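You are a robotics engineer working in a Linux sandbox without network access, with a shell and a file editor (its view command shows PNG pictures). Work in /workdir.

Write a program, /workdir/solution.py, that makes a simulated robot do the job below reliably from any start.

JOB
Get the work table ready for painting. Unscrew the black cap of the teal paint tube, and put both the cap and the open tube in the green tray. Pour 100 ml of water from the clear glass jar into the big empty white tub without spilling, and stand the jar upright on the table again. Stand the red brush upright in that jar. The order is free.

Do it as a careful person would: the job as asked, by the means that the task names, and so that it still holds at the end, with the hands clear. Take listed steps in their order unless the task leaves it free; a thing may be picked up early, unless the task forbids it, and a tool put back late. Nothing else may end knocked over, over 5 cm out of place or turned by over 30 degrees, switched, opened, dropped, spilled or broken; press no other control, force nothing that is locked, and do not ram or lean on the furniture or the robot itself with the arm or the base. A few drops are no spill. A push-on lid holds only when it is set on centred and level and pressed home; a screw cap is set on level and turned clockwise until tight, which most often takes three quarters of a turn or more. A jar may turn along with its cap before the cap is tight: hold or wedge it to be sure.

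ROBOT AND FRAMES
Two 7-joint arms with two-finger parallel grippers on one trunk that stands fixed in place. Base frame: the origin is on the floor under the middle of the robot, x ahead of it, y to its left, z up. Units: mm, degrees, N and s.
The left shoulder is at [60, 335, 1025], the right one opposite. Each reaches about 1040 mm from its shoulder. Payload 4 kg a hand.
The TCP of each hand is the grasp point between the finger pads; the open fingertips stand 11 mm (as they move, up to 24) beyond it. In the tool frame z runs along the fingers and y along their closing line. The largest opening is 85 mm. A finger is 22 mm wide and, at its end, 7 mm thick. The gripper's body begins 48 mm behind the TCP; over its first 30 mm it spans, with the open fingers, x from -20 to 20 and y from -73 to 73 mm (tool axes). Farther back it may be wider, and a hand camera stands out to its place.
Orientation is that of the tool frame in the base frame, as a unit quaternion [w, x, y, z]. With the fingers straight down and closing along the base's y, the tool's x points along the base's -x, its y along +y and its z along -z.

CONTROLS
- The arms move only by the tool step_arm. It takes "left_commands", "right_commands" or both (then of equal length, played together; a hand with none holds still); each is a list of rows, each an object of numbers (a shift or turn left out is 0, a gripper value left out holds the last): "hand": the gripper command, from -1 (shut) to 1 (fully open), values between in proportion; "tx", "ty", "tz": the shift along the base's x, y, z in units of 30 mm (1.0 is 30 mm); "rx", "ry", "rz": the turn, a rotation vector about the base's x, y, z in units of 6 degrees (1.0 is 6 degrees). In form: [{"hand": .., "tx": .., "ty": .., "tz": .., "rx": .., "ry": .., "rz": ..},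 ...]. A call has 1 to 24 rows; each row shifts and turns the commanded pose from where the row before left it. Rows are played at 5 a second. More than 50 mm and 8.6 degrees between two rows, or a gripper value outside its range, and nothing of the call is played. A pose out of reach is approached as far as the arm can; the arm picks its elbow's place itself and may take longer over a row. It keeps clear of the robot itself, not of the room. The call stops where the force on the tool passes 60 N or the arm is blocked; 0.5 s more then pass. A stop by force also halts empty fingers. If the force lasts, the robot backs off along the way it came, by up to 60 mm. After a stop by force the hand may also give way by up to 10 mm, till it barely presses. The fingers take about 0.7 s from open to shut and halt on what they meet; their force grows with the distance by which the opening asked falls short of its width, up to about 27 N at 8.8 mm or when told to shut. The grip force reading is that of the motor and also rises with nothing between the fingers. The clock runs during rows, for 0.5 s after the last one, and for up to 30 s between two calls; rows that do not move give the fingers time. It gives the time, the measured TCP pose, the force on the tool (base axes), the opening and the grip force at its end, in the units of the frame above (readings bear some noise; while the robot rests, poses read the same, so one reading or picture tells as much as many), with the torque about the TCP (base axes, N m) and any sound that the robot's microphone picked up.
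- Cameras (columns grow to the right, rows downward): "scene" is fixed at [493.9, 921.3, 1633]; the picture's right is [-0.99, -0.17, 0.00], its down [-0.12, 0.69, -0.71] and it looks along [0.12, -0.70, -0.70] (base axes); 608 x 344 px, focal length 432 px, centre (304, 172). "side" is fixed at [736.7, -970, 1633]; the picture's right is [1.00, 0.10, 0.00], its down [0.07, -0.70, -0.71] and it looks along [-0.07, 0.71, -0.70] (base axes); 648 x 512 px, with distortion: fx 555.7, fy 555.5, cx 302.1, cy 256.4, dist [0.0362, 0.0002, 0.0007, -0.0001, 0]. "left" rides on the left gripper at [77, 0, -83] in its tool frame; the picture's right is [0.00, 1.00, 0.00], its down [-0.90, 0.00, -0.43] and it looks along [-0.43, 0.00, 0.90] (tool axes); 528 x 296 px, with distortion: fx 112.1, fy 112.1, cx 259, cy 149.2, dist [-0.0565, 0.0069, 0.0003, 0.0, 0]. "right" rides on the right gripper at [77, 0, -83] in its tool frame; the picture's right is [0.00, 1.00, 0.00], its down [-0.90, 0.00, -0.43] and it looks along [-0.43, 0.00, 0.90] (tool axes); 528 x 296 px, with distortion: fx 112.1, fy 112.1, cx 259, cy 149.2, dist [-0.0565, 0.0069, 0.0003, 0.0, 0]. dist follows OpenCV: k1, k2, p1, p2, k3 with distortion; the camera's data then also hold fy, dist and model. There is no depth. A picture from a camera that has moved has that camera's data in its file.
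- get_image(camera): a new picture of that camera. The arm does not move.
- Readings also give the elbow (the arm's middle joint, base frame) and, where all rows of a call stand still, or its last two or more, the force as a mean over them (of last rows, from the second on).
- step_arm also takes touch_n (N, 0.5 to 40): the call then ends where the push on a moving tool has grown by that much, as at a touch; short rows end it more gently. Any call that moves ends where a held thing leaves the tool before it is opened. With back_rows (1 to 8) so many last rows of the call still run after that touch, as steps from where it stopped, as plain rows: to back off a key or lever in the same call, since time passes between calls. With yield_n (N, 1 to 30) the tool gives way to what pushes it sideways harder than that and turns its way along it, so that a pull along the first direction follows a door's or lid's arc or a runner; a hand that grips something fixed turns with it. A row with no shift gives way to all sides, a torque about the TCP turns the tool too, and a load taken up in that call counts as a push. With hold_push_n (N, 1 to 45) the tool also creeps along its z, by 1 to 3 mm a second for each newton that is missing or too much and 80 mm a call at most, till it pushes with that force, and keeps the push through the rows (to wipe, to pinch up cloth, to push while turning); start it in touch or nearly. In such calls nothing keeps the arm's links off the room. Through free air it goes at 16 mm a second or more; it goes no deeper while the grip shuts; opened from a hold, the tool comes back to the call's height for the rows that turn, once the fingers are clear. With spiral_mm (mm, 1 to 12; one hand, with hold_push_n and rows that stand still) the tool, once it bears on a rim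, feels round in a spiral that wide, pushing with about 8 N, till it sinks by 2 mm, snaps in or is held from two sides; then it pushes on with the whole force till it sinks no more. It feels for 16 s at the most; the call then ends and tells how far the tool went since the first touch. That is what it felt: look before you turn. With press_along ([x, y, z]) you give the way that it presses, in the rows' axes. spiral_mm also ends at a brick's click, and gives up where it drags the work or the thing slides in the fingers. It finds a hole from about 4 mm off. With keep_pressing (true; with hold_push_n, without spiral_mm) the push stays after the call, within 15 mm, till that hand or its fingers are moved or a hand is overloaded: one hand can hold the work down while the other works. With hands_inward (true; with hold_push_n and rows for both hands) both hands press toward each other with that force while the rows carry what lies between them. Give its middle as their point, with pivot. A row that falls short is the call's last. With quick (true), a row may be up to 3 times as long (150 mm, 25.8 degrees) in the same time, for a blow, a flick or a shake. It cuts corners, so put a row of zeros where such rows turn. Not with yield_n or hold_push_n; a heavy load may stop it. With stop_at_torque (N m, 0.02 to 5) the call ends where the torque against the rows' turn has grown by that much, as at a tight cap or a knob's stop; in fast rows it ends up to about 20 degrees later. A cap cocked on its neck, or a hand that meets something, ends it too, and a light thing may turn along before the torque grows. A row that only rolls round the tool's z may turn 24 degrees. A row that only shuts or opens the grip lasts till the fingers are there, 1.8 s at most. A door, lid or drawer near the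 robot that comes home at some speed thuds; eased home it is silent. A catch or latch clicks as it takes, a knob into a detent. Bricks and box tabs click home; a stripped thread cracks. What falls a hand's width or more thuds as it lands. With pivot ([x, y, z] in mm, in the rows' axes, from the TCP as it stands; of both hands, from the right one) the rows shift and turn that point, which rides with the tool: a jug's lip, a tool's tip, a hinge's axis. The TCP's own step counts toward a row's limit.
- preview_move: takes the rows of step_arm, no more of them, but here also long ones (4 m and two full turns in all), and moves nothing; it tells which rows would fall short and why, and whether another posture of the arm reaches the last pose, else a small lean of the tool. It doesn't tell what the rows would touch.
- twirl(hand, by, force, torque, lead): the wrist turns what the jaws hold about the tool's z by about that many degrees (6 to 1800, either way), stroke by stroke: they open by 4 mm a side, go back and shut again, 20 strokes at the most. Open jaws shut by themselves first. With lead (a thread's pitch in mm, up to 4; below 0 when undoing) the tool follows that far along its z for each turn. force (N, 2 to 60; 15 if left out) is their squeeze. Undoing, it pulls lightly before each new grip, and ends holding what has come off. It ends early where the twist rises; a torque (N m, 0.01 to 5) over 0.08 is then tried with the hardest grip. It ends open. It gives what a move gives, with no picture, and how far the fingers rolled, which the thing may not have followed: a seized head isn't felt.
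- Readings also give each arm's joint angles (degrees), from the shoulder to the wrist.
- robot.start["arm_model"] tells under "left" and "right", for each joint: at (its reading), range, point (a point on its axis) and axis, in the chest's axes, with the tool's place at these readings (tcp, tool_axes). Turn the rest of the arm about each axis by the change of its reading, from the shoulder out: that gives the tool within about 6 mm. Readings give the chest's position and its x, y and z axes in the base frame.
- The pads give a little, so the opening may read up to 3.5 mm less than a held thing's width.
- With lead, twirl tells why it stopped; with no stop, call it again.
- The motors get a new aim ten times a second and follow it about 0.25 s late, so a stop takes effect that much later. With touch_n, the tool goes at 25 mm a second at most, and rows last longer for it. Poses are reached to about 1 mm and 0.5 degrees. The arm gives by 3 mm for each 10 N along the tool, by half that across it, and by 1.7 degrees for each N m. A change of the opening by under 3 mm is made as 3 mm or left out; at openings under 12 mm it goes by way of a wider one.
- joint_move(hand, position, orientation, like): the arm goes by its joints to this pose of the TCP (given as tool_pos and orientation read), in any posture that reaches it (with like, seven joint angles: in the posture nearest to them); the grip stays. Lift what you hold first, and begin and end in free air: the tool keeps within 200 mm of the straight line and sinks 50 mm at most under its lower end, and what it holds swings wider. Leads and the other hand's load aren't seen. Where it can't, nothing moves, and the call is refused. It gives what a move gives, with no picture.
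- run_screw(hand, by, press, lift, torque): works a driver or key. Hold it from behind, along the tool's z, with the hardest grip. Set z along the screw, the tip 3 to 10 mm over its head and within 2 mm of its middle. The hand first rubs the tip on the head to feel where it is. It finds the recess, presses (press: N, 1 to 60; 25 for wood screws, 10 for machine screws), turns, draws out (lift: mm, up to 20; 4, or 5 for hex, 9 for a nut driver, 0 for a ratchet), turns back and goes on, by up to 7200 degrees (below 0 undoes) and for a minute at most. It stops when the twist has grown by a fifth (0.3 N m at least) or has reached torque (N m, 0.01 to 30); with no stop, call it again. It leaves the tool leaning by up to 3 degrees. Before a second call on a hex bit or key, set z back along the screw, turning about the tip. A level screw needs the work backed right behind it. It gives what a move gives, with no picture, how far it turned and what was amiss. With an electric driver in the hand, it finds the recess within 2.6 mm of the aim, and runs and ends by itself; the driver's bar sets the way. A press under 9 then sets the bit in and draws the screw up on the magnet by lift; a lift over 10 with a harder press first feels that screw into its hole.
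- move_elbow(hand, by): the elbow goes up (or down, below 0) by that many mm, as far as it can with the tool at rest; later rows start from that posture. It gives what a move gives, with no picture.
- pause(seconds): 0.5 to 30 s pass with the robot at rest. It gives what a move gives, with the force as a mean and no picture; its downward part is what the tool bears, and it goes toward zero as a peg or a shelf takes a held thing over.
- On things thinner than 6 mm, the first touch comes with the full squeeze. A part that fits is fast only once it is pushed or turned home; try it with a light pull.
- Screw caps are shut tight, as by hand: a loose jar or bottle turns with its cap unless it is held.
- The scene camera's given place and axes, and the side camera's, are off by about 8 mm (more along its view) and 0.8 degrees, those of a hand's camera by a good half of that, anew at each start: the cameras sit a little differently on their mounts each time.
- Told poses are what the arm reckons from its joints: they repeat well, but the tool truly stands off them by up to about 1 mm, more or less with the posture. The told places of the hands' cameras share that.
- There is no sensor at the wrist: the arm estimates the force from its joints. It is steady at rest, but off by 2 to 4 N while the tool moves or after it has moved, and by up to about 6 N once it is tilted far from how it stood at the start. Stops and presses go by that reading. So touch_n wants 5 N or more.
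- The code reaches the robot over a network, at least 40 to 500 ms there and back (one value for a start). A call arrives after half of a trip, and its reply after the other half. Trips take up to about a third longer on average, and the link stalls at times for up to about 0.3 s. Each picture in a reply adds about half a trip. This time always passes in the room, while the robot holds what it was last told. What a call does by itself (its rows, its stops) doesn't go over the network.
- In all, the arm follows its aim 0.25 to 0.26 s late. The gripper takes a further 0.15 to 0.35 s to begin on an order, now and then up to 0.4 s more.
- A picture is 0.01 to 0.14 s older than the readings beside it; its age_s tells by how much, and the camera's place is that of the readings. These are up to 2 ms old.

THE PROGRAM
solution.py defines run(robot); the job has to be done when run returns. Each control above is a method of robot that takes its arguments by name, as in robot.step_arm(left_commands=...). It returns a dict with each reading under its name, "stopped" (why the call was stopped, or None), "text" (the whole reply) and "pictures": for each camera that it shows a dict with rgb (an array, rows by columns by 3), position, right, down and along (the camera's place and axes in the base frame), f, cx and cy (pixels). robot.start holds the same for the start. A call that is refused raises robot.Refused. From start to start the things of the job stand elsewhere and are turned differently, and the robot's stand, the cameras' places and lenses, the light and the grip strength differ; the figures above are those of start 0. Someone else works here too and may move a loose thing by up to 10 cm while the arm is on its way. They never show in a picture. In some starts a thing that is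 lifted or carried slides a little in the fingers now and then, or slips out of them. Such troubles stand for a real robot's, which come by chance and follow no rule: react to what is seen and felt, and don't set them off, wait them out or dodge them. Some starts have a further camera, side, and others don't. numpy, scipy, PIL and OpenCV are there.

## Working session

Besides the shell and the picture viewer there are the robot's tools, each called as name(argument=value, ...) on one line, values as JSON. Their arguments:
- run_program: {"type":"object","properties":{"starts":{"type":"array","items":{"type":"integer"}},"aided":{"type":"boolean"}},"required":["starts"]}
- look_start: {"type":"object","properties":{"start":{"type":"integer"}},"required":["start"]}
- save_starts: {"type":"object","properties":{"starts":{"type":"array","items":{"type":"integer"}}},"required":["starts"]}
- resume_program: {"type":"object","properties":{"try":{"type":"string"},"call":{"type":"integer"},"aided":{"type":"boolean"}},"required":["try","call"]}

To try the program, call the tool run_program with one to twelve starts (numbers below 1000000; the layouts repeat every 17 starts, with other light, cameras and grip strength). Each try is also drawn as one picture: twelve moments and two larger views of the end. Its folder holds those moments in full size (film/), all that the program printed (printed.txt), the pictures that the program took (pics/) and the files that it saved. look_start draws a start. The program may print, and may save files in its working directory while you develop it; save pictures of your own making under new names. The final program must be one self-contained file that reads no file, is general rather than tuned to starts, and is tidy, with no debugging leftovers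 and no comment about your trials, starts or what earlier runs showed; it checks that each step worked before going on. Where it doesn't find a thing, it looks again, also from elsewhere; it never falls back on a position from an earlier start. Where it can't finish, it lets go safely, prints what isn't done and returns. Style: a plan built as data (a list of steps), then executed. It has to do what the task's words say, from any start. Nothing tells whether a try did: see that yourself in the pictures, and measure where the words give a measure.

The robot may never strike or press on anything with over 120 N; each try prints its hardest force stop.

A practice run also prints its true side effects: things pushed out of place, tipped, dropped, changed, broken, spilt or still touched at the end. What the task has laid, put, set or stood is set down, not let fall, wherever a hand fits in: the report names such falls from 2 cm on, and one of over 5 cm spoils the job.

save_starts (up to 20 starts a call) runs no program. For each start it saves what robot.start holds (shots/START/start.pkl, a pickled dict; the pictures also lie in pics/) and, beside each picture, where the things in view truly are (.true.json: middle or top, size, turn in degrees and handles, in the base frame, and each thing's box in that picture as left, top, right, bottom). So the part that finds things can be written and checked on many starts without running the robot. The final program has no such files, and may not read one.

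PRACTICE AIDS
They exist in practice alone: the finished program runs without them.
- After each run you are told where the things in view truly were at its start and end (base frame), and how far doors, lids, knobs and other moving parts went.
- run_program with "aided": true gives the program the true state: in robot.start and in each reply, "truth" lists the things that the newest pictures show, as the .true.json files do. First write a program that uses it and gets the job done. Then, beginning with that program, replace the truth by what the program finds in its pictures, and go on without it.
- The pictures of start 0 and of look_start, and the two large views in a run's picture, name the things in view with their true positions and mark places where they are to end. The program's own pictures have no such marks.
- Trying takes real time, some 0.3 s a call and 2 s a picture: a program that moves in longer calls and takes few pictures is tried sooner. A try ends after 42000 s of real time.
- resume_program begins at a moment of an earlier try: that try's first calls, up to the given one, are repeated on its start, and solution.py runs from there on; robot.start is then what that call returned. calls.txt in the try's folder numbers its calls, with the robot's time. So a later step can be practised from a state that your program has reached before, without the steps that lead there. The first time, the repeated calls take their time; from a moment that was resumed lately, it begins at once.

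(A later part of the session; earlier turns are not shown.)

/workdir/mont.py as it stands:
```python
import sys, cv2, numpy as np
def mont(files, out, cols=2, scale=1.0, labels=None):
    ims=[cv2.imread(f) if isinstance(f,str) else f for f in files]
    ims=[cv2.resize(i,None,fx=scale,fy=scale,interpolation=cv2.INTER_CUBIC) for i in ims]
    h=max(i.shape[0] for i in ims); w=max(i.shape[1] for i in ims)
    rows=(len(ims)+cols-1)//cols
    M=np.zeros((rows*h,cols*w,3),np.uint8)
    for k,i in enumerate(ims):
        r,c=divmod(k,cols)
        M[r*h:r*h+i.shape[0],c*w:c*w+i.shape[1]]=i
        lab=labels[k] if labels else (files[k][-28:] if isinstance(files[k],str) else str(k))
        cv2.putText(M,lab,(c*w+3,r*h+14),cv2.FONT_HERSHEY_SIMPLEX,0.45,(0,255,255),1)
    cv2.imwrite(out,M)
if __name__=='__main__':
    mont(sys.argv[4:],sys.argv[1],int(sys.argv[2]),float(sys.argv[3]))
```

View /workdir/v/a.png

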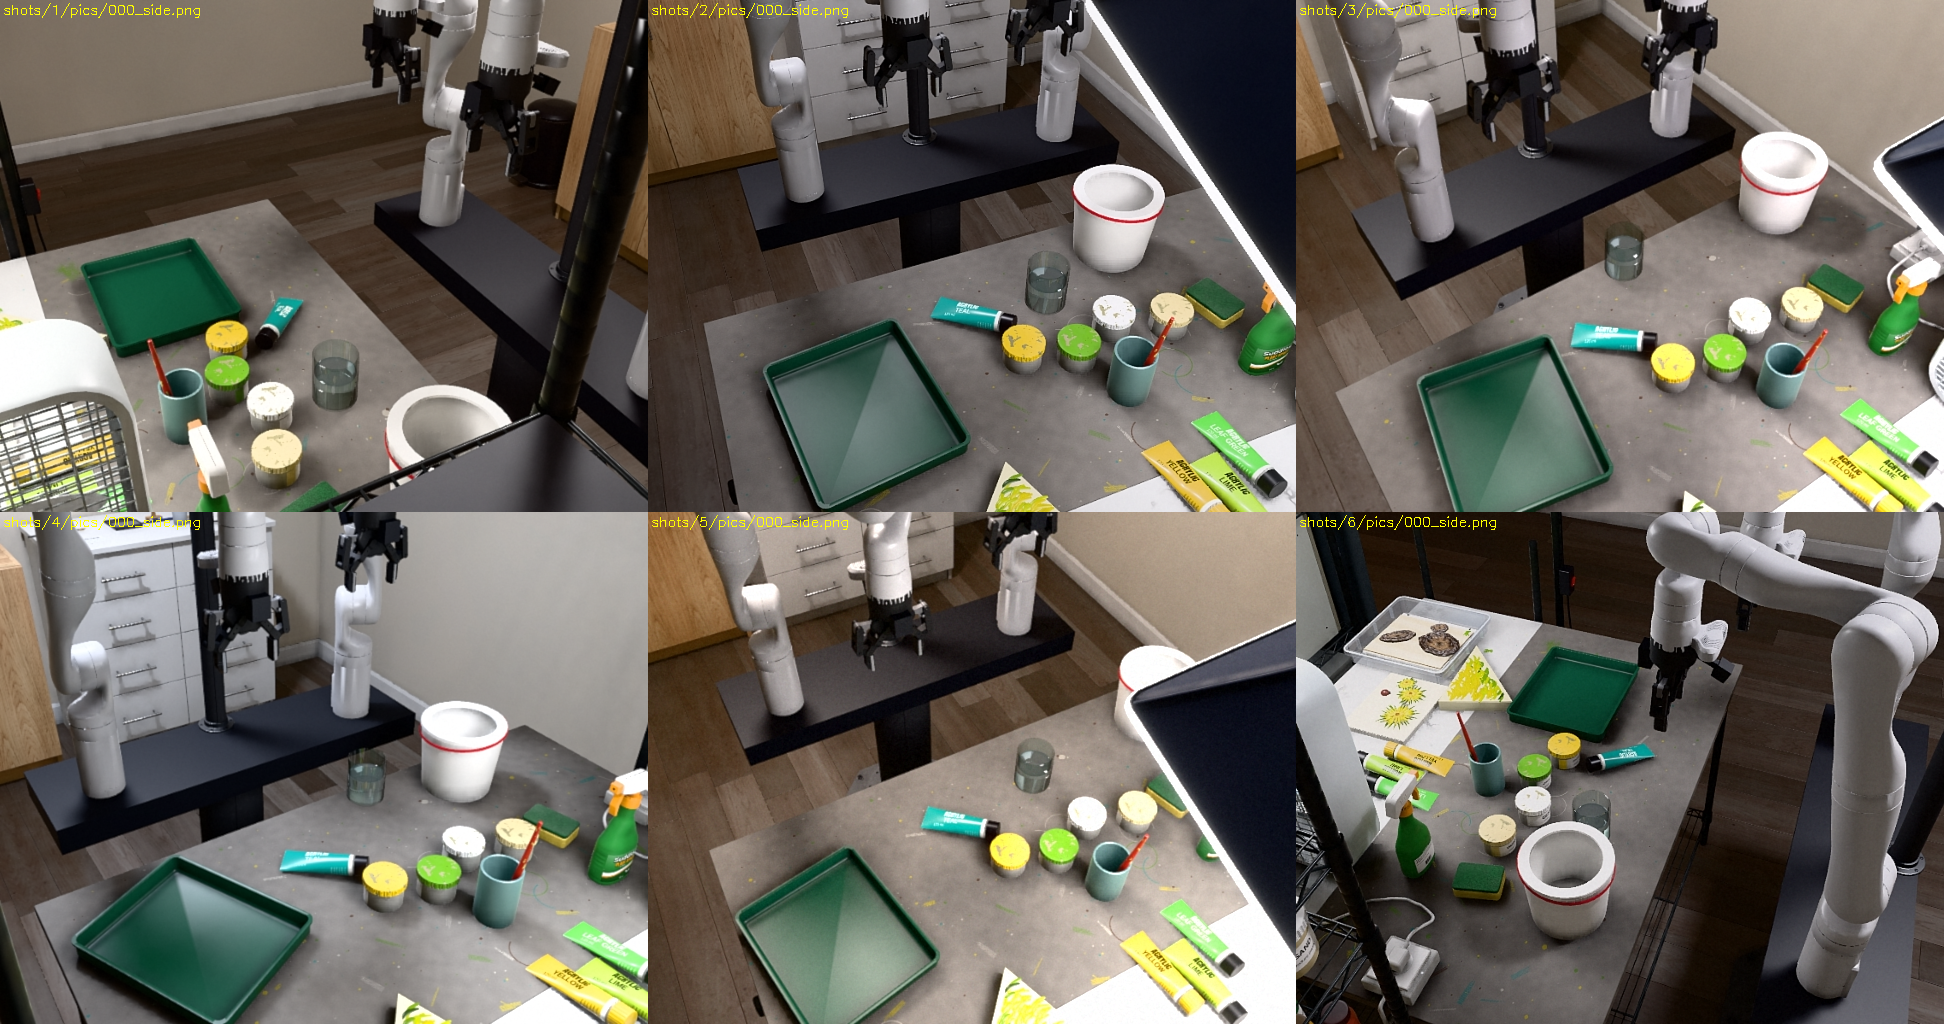

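View /workdir/v/b.png

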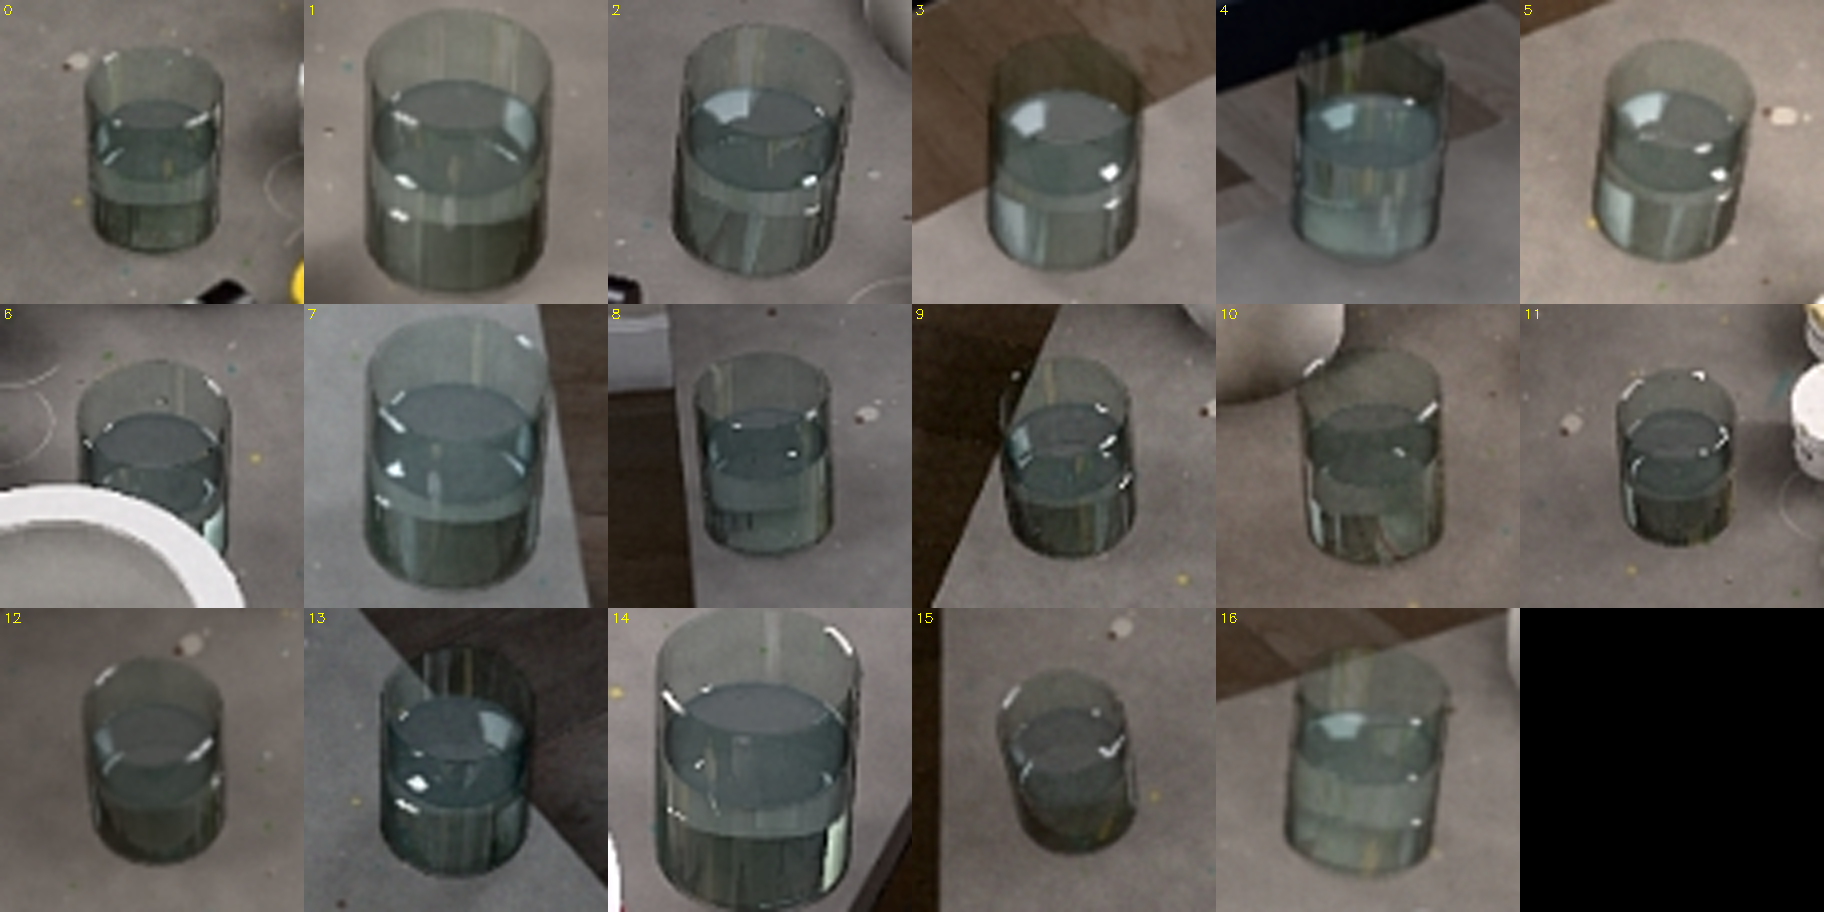

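View /workdir/v/c.png

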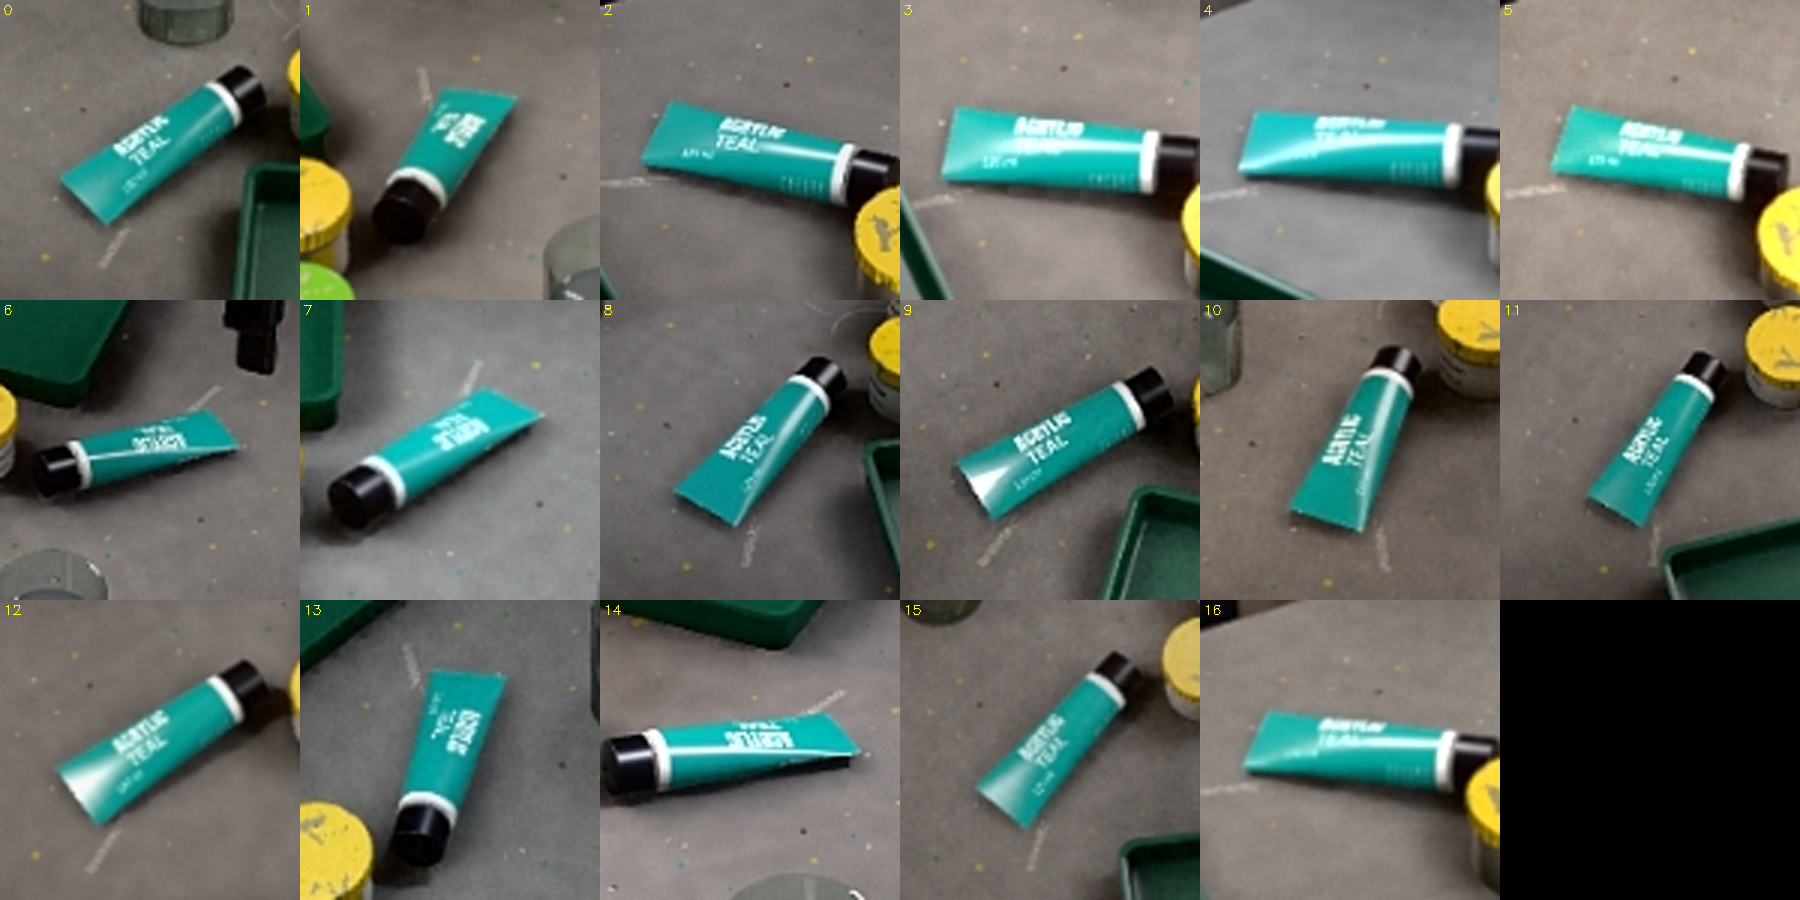

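```bash
cd /workdir; cat > base0.py <<'E'
import numpy as np, cv2, time, pickle
from scipy.spatial.transform import Rotation as Rot
np.set_printoptions(precision=2, suppress=True, linewidth=160)
def q2R(q): return Rot.from_quat([q[1],q[2],q[3],q[0]]).as_matrix()
def R2q(R):
    q=Rot.from_matrix(R).as_quat(); return [float(q[3]),float(q[0]),float(q[1]),float(q[2])]
def unit(v):
    v=np.asarray(v,float); return v/np.linalg.norm(v)
def rot(axis,deg): return Rot.from_rotvec(unit(axis)*np.radians(deg)).as_matrix()
def hand_R(heading,tilt,roll=0):
    """heading: where the camera side / fingers point; tilt from straight down"""
    R0=np.array([[1,0,0],[0,-1,0],[0,0,-1.]])
    return rot([0,0,1],heading)@rot([0,1,0],-tilt)@R0@rot([0,0,1],roll)
class Bot:
    def __init__(s,robot):
        s.r=robot; s.last=robot.start; s.n=0
    def pose(s,h): return np.array(s.last[h+'_tool_pos'],float), q2R(s.last[h+'_orientation'])
    def show(s,tag,h):
        l=s.last
        print(tag,h,'t',l['t'],l[h+'_tool_pos'],l[h+'_orientation'],'F',l[h+'_ft_force'],'T',l[h+'_wrist_torque'],'w',l[h+'_gripper_width'],'g',l[h+'_grasp_force'],'q',l[h+'_joint angles'],'stop',l['stopped'],'pics',list(l.get('pictures',{})))
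    def move(s,h,p,R,v=40,w=7,hand=None,**kw):
        p0,R0=s.pose(h); d=np.array(p,float)-p0; rv=np.degrees(Rot.from_matrix(R@R0.T).as_rotvec())
        n=int(max(1,np.ceil(max(np.linalg.norm(d)/v,np.linalg.norm(rv)/w))))
        row=dict(tx=d[0]/n/30,ty=d[1]/n/30,tz=d[2]/n/30,rx=rv[0]/n/6,ry=rv[1]/n/6,rz=rv[2]/n/6)
        row={k:float(x) for k,x in row.items()}
        if hand is not None: row['hand']=hand
        while n>0:
            k=min(n,24); n-=k
            s.last=s.r.step_arm(**{h+'_commands':[row]*k},**kw)
            if s.last['stopped']: break
        return s.last
    def jmove(s,h,p,R,like=None):
        kw={} if like is None else dict(like=[float(x) for x in like])
        s.last=s.r.joint_move(hand=h,position=[float(x) for x in p],orientation=R2q(R),**kw); return s.last
    def snap(s,cam,name):
        r=s.r.get_image(camera=cam); p=r['pictures'][cam]
        pickle.dump(dict(pic=p,read={k:v for k,v in s.last.items() if k not in('pictures','arm_model')},truth=r.get('truth')),open(name+'.pkl','wb'))
        cv2.imwrite(name+'.png',p['rgb'][...,::-1]); return r
E
cat base0.py > solution.py; cat >> solution.py <<'E'

def run(robot):
    b=Bot(robot)
    print([a for a in dir(robot) if not a.startswith('_')])
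    p,R=b.pose('right')
    t=time.time()
    r=b.move('right',p+[50,0,0],R); print(r['text']); print(r.keys(), time.time()-t); b.show('a','right')
    r=b.snap('right','a'); print(r['text'], r.keys())
    b.move('right',[560,-150,1000],hand_R(180,0)); b.show('b','right'); b.snap('right','b')
    b.move('right',[560,-150,1000],hand_R(90,0)); b.show('c','right'); b.snap('right','c')
    b.move('right',[560,-150,1000],hand_R(0,0)); b.show('d','right'); b.snap('right','d')
    b.move('right',[560,-150,900],hand_R(45,10)); b.show('e','right'); b.snap('right','e')
    b.move('left',[500,400,1150],hand_R(180,0)); b.show('e','left'); b.snap('left','l1')
    b.move('right',[560,-150,900],hand_R(65,70)); b.show('f','right'); b.snap('right','f')
    b.move('right',[600,-60,830],hand_R(65,70)); b.show('g','right'); b.snap('right','g'); b.snap('side','g_side'); b.snap('scene','g_scene')
    print(robot.preview_move(right_commands=[dict(tx=30)])['text'])
    print(robot.pause(seconds=1)['text'])
E
```

```text
(no output)
```

run_program(starts=[0], aided=true)

```text
start 0: the program ran to its end; ended at 25 s after 20 calls; force stops 0; side effects: none; picture: runs/002_start0/film.png
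truly, at the start (base frame, mm): paint tube middle [637.0, -127.0, 754.0], turned 90.0 degrees; letter tray middle [830.0, -310.0, 757.0], turned 90.0 degrees; rinsing jar middle [639.0, 29.0, 790.0], turned 139.0 degrees; mixing tub middle [586.0, 449.0, 819.0], turned -42.0 degrees; work table top [850.0, 0.0, 740.0], turned 0.0 degrees; flat brush middle [921.0, 70.0, 855.0], turned 110.0 degrees
truly, at the end (base frame, mm): paint tube middle [637.0, -127.0, 754.0], turned 90.0 degrees; letter tray middle [830.0, -310.0, 757.0], turned 90.0 degrees; rinsing jar middle [639.0, 29.0, 790.0], turned 139.0 degrees; mixing tub middle [586.0, 449.0, 819.0], turned -42.0 degrees; work table top [850.0, 0.0, 740.0], turned 0.0 degrees; flat brush middle [921.0, 70.0, 855.0], turned 110.0 degrees; tube cap middle [690.0, -73.0, 760.0], turned 90.0 degrees; yellow paint pot lid middle [765.0, -80.0, 789.0], turned -90.0 degrees; yellow paint pot middle [765.0, -80.0, 766.0], turned -90.0 degrees; green paint pot lid middle [800.0, 12.0, 789.0], turned -90.0 degrees; green paint pot middle [800.0, 12.0, 766.0], turned -90.0 degrees; gesso pot lid middle [760.0, 108.0, 789.0], turned -90.0 degrees; gesso pot middle [760.0, 108.0, 766.0], turned -90.0 degrees; brush pot middle [895.0, 60.0, 792.0], turned 0.0 degrees; varnish pot lid middle [795.0, 210.0, 789.0], turned -90.0 degrees; varnish pot middle [795.0, 210.0, 766.0], turned -90.0 degrees
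1 [479.4, -163.3, 1145.7] [-0.001, -0.001, 1.0, 0.0] F [-0.6, 0.5, 1.2] T [-0.01, -0.18, 0.04] w 85.1 g 0.1 q [2.5, 22.1, -31.8, 63.8, 11.5, 97.0, 149.1] stop None pics []
taken dict_keys(['stopped', 'text', 'taken', 'truth', 'pictures'])
b right t 3.4 [559.7, -150.1, 999.2] [0.0, -0.001, 1.0, 0.0] F [-0.8, 2.3, 0.3] T [-0.31, -0.14, -0.04] w 85.1 g 0.0 q [4.0, 35.6, -29.5, 70.0, 17.0, 78.7, 148.0] stop None pics []
c right t 7.2 [560.0, -149.9, 1001.7] [-0.001, 0.709, 0.705, -0.001] F [-1.8, 1.4, 0.3] T [-0.16, -0.31, 0.07] w 85.1 g 0.0 q [14.5, 32.8, -9.2, 70.1, 5.1, 77.5, 66.3] stop None pics []
d right t 10.9 [559.8, -149.9, 1000.6] [-0.001, 1.0, -0.001, 0.0] F [0.0, 1.3, -0.4] T [-0.1, -0.02, 0.11] w 85.1 g 0.0 q [26.6, 32.3, 12.4, 71.1, -6.8, 77.3, -14.6] stop None pics []
e right t 13.4 [560.5, -150.4, 899.6] [-0.03, 0.919, 0.384, 0.082] F [-0.7, 0.4, 1.1] T [-0.06, -0.06, 0.03] w 85.1 g 0.1 q [15.7, 32.1, -2.1, 92.3, -4.4, 46.7, 30.7] stop None pics []
e left t 16.8 [500.4, 399.0, 1149.3] [0.0, 0.0, 1.0, 0.001] F [-0.3, -0.6, 1.5] T [0.09, 0.09, 0.01] w 85.1 g 0.1 q [-35.1, 23.7, -44.9, 64.1, 16.8, 98.2, 175.2] stop None pics []
f right t 19.9 [560.1, -150.4, 899.6] [-0.309, 0.691, 0.441, 0.482] F [-1.9, 0.5, -0.1] T [-0.08, -0.16, -0.3] w 85.1 g 0.1 q [-54.6, 79.0, -72.1, 116.9, -10.5, 4.7, 100.1] stop None pics []
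g right t 22.0 [599.3, -59.1, 829.7] [-0.307, 0.69, 0.44, 0.486] F [-2.6, 0.0, -0.6] T [0.03, -0.16, -0.28] w 85.1 g 0.1 q [-39.7, 90.4, -70.2, 109.6, -6.0, -6.1, 101.5] stop None pics []
right hand would fall short: row 1 (row 1: joint 4 at its end (1 is at the shoulder); short by 585.0 mm and 0.0 degrees; no clear posture reaches the last pose from here)
t: 25.4
left_tool_pos: [500.3, 399.1, 1149.3]
left_orientation: [0.001, 0.0, 1.0, 0.001]
left_ft_force: [0.1, -0.9, 1.5]
left_mean force: [0.09, -0.87, 1.52]
left_wrist_torque: [0.21, 0.15, -0.01]
left_gripper_width: 85.1
left_grasp_force: 0.1
left_joint angles: [-35.2, 23.7, -44.9, 64.1, 16.8, 98.2, 175.3]
left_elbow: [190.9, 431.1, 1411.9]
right_tool_pos: [599.3, -59.5, 829.9]
right_orientation: [-0.307, 0.69, 0.44, 0.486]
right_ft_force: [-2.6, 0.3, -0.5]
right_mean force: [-2.46, 0.15, -0.46]
right_wrist_torque: [0.0, -0.13, -0.31]
right_gripper_width: 85.1
right_grasp_force: 0.0
right_joint angles: [-39.8, 90.4, -70.2, 109.6, -6.0, -6.2, 101.4]
right_elbow: [377.0, -607.1, 1027.9]
chest position: [0.0, -0.0, 1024.8]
chest axes: [[1.0, 0.0, 0.0], [0.0, 1.0, 0.0], [0.0, 0.0, 1.0]]
```

```bash
cd /workdir; ls runs/002_start0 runs/002_start0/*/; head -60 runs/002_start0/printed.txt | cut -c1-250; cat runs/002_start0/calls.txt | cut -c1-200
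```

```text
runs/002_start0:
a.pkl
a.png
b.pkl
b.png
c.pkl
c.png
calls.txt
d.pkl
d.png
e.pkl
e.png
f.pkl
f.png
film
film.png
g.pkl
g.png
g_scene.pkl
g_scene.png
g_side.pkl
g_side.png
l1.pkl
l1.png
pics
printed.txt
solution.py

runs/002_start0/film/:
00_0s.png
01_0s.png
02_7s.png
03_7s.png
04_13s.png
05_13s.png
06_20s.png
07_20s.png
08_23s.png
09_23s.png
10_25s.png
11_25s.png

runs/002_start0/pics/:
000_left.json
000_left.png
000_right.json
000_right.png
000_scene.json
000_scene.png
000_side.json
000_side.png
002_right.json
002_right.png
004_right.json
004_right.png
007_right.json
007_right.png
009_right.json
009_right.png
012_right.json
012_right.png
014_left.json
014_left.png
017_right.json
017_right.png
019_right.json
019_right.png
020_side.json
020_side.png
021_scene.json
021_scene.png
['Refused', 'start']
t: 1.1
left_tool_pos: [438.3, 138.7, 1107.6]
left_orientation: [0.001, 0.0, 1.0, 0.0]
left_ft_force: [0.5, -0.2, 0.5]
left_wrist_torque: [0.04, 0.08, -0.01]
left_gripper_width: 85.1
left_grasp_force: 0.0
left_joint angles: [2.9, 18.3, -34.5, 76.6, 10.3, 88.2, 143.7]
left_elbow: [189.1, 330.2, 1426.2]
right_tool_pos: [479.4, -163.3, 1145.7]
right_orientation: [-0.001, -0.001, 1.0, 0.0]
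right_ft_force: [-0.6, 0.5, 1.2]
right_wrist_torque: [-0.01, -0.18, 0.04]
right_gripper_width: 85.1
right_grasp_force: 0.1
right_joint angles: [2.5, 22.1, -31.8, 63.8, 11.5, 97.0, 149.1]
right_elbow: [216.1, -330.1, 1416.0]
right joints allow a turn about the tool's z of: [340.0, -30.0]
chest position: [0.0, 0.1, 1024.8]
chest axes: [[1.0, 0.0, 0.0], [0.0, 1.0, -0.0001], [0.0, 0.0001, 1.0]]
dict_keys(['stopped', 'text', 't', 'left_tool_pos', 'left_orientation', 'left_ft_force', 'left_wrist_torque', 'left_gripper_width', 'left_grasp_force', 'left_joint angles', 'left_elbow', 'right_tool_pos', 'right_orientation', 'right_ft_force', 'right
a right t 1.1 [479.4, -163.3, 1145.7] [-0.001, -0.001, 1.0, 0.0] F [-0.6, 0.5, 1.2] T [-0.01, -0.18, 0.04] w 85.1 g 0.1 q [2.5, 22.1, -31.8, 63.8, 11.5, 97.0, 149.1] stop None pics []
taken dict_keys(['stopped', 'text', 'taken', 'truth', 'pictures'])
b right t 3.4 [559.7, -150.1, 999.2] [0.0, -0.001, 1.0, 0.0] F [-0.8, 2.3, 0.3] T [-0.31, -0.14, -0.04] w 85.1 g 0.0 q [4.0, 35.6, -29.5, 70.0, 17.0, 78.7, 148.0] stop None pics []
c right t 7.2 [560.0, -149.9, 1001.7] [-0.001, 0.709, 0.705, -0.001] F [-1.8, 1.4, 0.3] T [-0.16, -0.31, 0.07] w 85.1 g 0.0 q [14.5, 32.8, -9.2, 70.1, 5.1, 77.5, 66.3] stop None pics []
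d right t 10.9 [559.8, -149.9, 1000.6] [-0.001, 1.0, -0.001, 0.0] F [0.0, 1.3, -0.4] T [-0.1, -0.02, 0.11] w 85.1 g 0.0 q [26.6, 32.3, 12.4, 71.1, -6.8, 77.3, -14.6] stop None pics []
e right t 13.4 [560.5, -150.4, 899.6] [-0.03, 0.919, 0.384, 0.082] F [-0.7, 0.4, 1.1] T [-0.06, -0.06, 0.03] w 85.1 g 0.1 q [15.7, 32.1, -2.1, 92.3, -4.4, 46.7, 30.7] stop None pics []
e left t 16.8 [500.4, 399.0, 1149.3] [0.0, 0.0, 1.0, 0.001] F [-0.3, -0.6, 1.5] T [0.09, 0.09, 0.01] w 85.1 g 0.1 q [-35.1, 23.7, -44.9, 64.1, 16.8, 98.2, 175.2] stop None pics []
f right t 19.9 [560.1, -150.4, 899.6] [-0.309, 0.691, 0.441, 0.482] F [-1.9, 0.5, -0.1] T [-0.08, -0.16, -0.3] w 85.1 g 0.1 q [-54.6, 79.0, -72.1, 116.9, -10.5, 4.7, 100.1] stop None pics []
g right t 22.0 [599.3, -59.1, 829.7] [-0.307, 0.69, 0.44, 0.486] F [-2.6, 0.0, -0.6] T [0.03, -0.16, -0.28] w 85.1 g 0.1 q [-39.7, 90.4, -70.2, 109.6, -6.0, -6.1, 101.5] stop None pics []
right hand would fall short: row 1 (row 1: joint 4 at its end (1 is at the shoulder); short by 585.0 mm and 0.0 degrees; no clear posture reaches the last pose from here)
t: 25.4
left_tool_pos: [500.3, 399.1, 1149.3]
left_orientation: [0.001, 0.0, 1.0, 0.001]
left_ft_force: [0.1, -0.9, 1.5]
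left_mean force: [0.09, -0.87, 1.52]
left_wrist_torque: [0.21, 0.15, -0.01]
left_gripper_width: 85.1
left_grasp_force: 0.1
left_joint angles: [-35.2, 23.7, -44.9, 64.1, 16.8, 98.2, 175.3]
left_elbow: [190.9, 431.1, 1411.9]
right_tool_pos: [599.3, -59.5, 829.9]
right_orientation: [-0.307, 0.69, 0.44, 0.486]
right_ft_force: [-2.6, 0.3, -0.5]
right_mean force: [-2.46, 0.15, -0.46]
right_wrist_torque: [0.0, -0.13, -0.31]
right_gripper_width: 85.1
right_grasp_force: 0.0
right_joint angles: [-39.8, 90.4, -70.2, 109.6, -6.0, -6.2, 101.4]
right_elbow: [377.0, -607.1, 1027.9]
chest position: [0.0, -0.0, 1024.8]
chest axes: [[1.0, 0.0, 0.0], [0.0, 1.0, 0.0], [0.0, 0.0, 1.0]]
1 1.1 s step_arm
2 1.4 s get_image
3 3.4 s step_arm
4 3.7 s get_image
5 7.2 s step_arm
6 7.4 s get_image
7 10.9 s step_arm
8 11.1 s get_image
9 13.4 s step_arm
10 13.7 s get_image
11 16.8 s step_arm
12 17.0 s get_image
13 19.9 s step_arm
14 20.1 s get_image
15 22.0 s step_arm
16 22.3 s get_image
17 22.8 s get_image
18 23.2 s get_image
19 23.6 s preview_move
20 25.4 s pause
```

View /workdir/runs/002_start0/film.png

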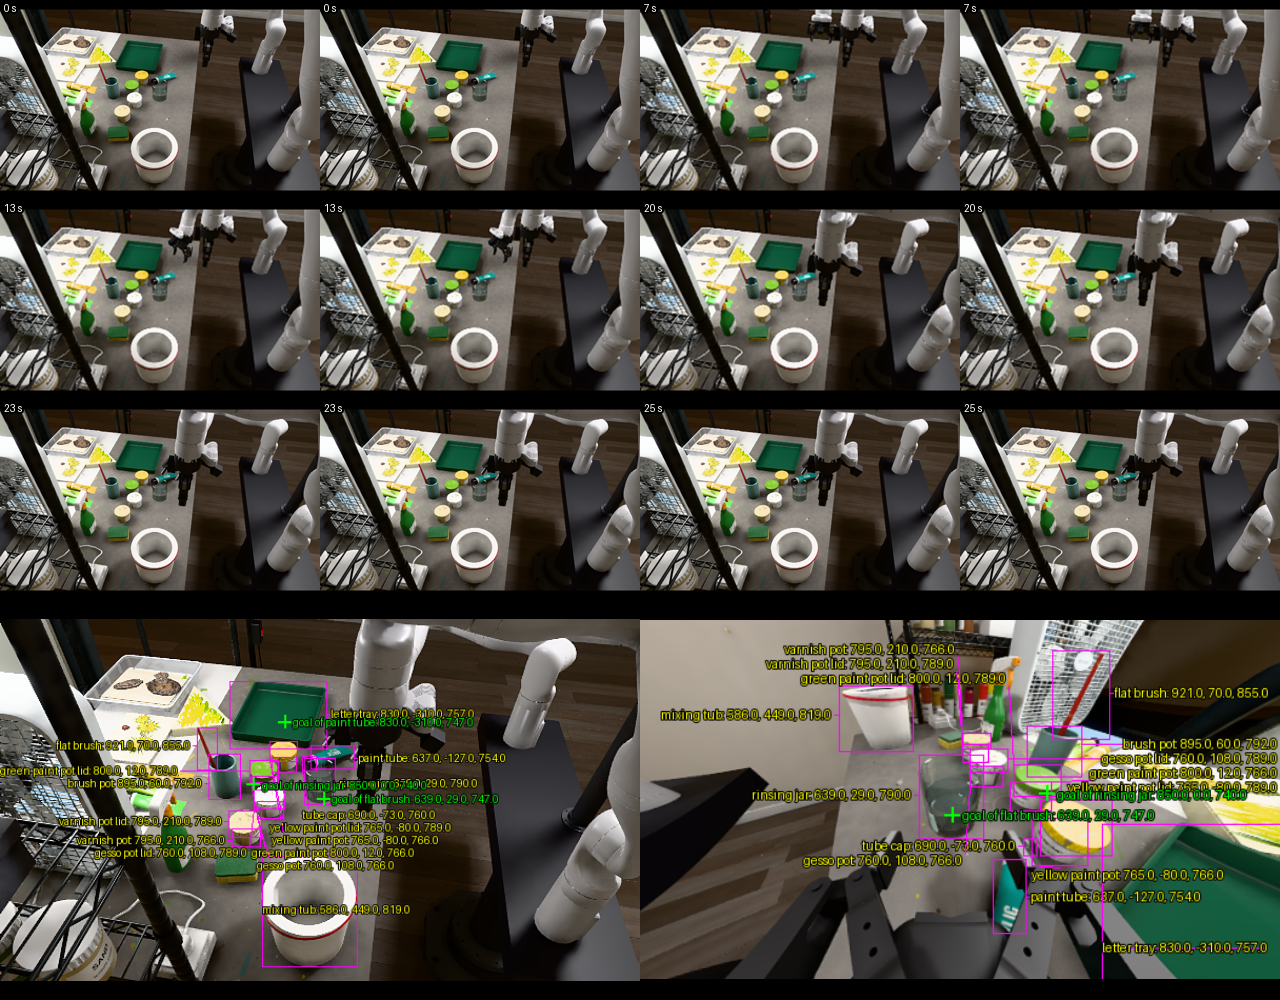

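```bash
cd /workdir; R=runs/002_start0; python3 mont.py v/a.png 2 1.8 $R/{b,d,e,f,g,l1}.png; python3 -c "
import pickle
d=pickle.load(open('$R/g.pkl','rb'))
for t in d['truth']: print(t)
"
```

```text
{'name': 'paint tube', 'centre': [637.0, -127.0, 754.0], 'size': [38.0, 55.0, 149.0], 'yaw': 90.0, 'tilt': 85, 'foot_top_z': [726.0, 781.0]}
{'name': 'letter tray', 'centre': [830.0, -310.0, 757.0], 'size': [300.0, 250.0, 35.0], 'yaw': 90.0, 'tilt': 0, 'foot_top_z': [740.0, 775.0]}
{'name': 'rinsing jar', 'centre': [639.0, 29.0, 790.0], 'size': [80.0, 78.0, 100.0], 'yaw': 139.0, 'tilt': 0, 'foot_top_z': [740.0, 840.0]}
{'name': 'mixing tub', 'centre': [586.0, 449.0, 819.0], 'size': [178.0, 174.0, 158.0], 'yaw': -42.0, 'tilt': 0, 'foot_top_z': [740.0, 898.0]}
{'name': 'work table', 'top': [850.0, 0.0, 740.0], 'size': [740.0, 1160.0], 'yaw': 0.0}
{'name': 'flat brush', 'centre': [921.0, 70.0, 855.0], 'size': [14.0, 10.0, 216.0], 'yaw': 110.0, 'tilt': 8, 'foot_top_z': [748.0, 963.0]}
{'name': 'tube cap', 'centre': [690.0, -73.0, 760.0], 'size': [37.0, 37.0, 24.0], 'yaw': 90.0, 'tilt': 85, 'foot_top_z': [739.0, 781.0]}
{'name': 'yellow paint pot lid', 'centre': [765.0, -80.0, 789.0], 'size': [77.0, 77.0, 13.0], 'yaw': -90.0, 'tilt': 0, 'foot_top_z': [782.0, 795.0]}
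{'name': 'yellow paint pot', 'centre': [765.0, -80.0, 766.0], 'size': [70.0, 70.0, 52.0], 'yaw': -90.0, 'tilt': 0, 'foot_top_z': [740.0, 792.0]}
{'name': 'green paint pot lid', 'centre': [800.0, 12.0, 789.0], 'size': [77.0, 77.0, 13.0], 'yaw': -90.0, 'tilt': 0, 'foot_top_z': [782.0, 795.0]}
{'name': 'green paint pot', 'centre': [800.0, 12.0, 766.0], 'size': [70.0, 70.0, 52.0], 'yaw': -90.0, 'tilt': 0, 'foot_top_z': [740.0, 792.0]}
{'name': 'gesso pot lid', 'centre': [760.0, 108.0, 789.0], 'size': [77.0, 77.0, 13.0], 'yaw': -90.0, 'tilt': 0, 'foot_top_z': [782.0, 795.0]}
{'name': 'gesso pot', 'centre': [760.0, 108.0, 766.0], 'size': [70.0, 70.0, 52.0], 'yaw': -90.0, 'tilt': 0, 'foot_top_z': [740.0, 792.0]}
{'name': 'brush pot', 'centre': [895.0, 60.0, 792.0], 'size': [72.0, 72.0, 105.0], 'yaw': 0.0, 'tilt': 0, 'foot_top_z': [740.0, 845.0]}
{'name': 'varnish pot lid', 'centre': [795.0, 210.0, 789.0], 'size': [77.0, 77.0, 13.0], 'yaw': -90.0, 'tilt': 0, 'foot_top_z': [782.0, 795.0]}
{'name': 'varnish pot', 'centre': [795.0, 210.0, 766.0], 'size': [70.0, 70.0, 52.0], 'yaw': -90.0, 'tilt': 0, 'foot_top_z': [740.0, 792.0]}
```

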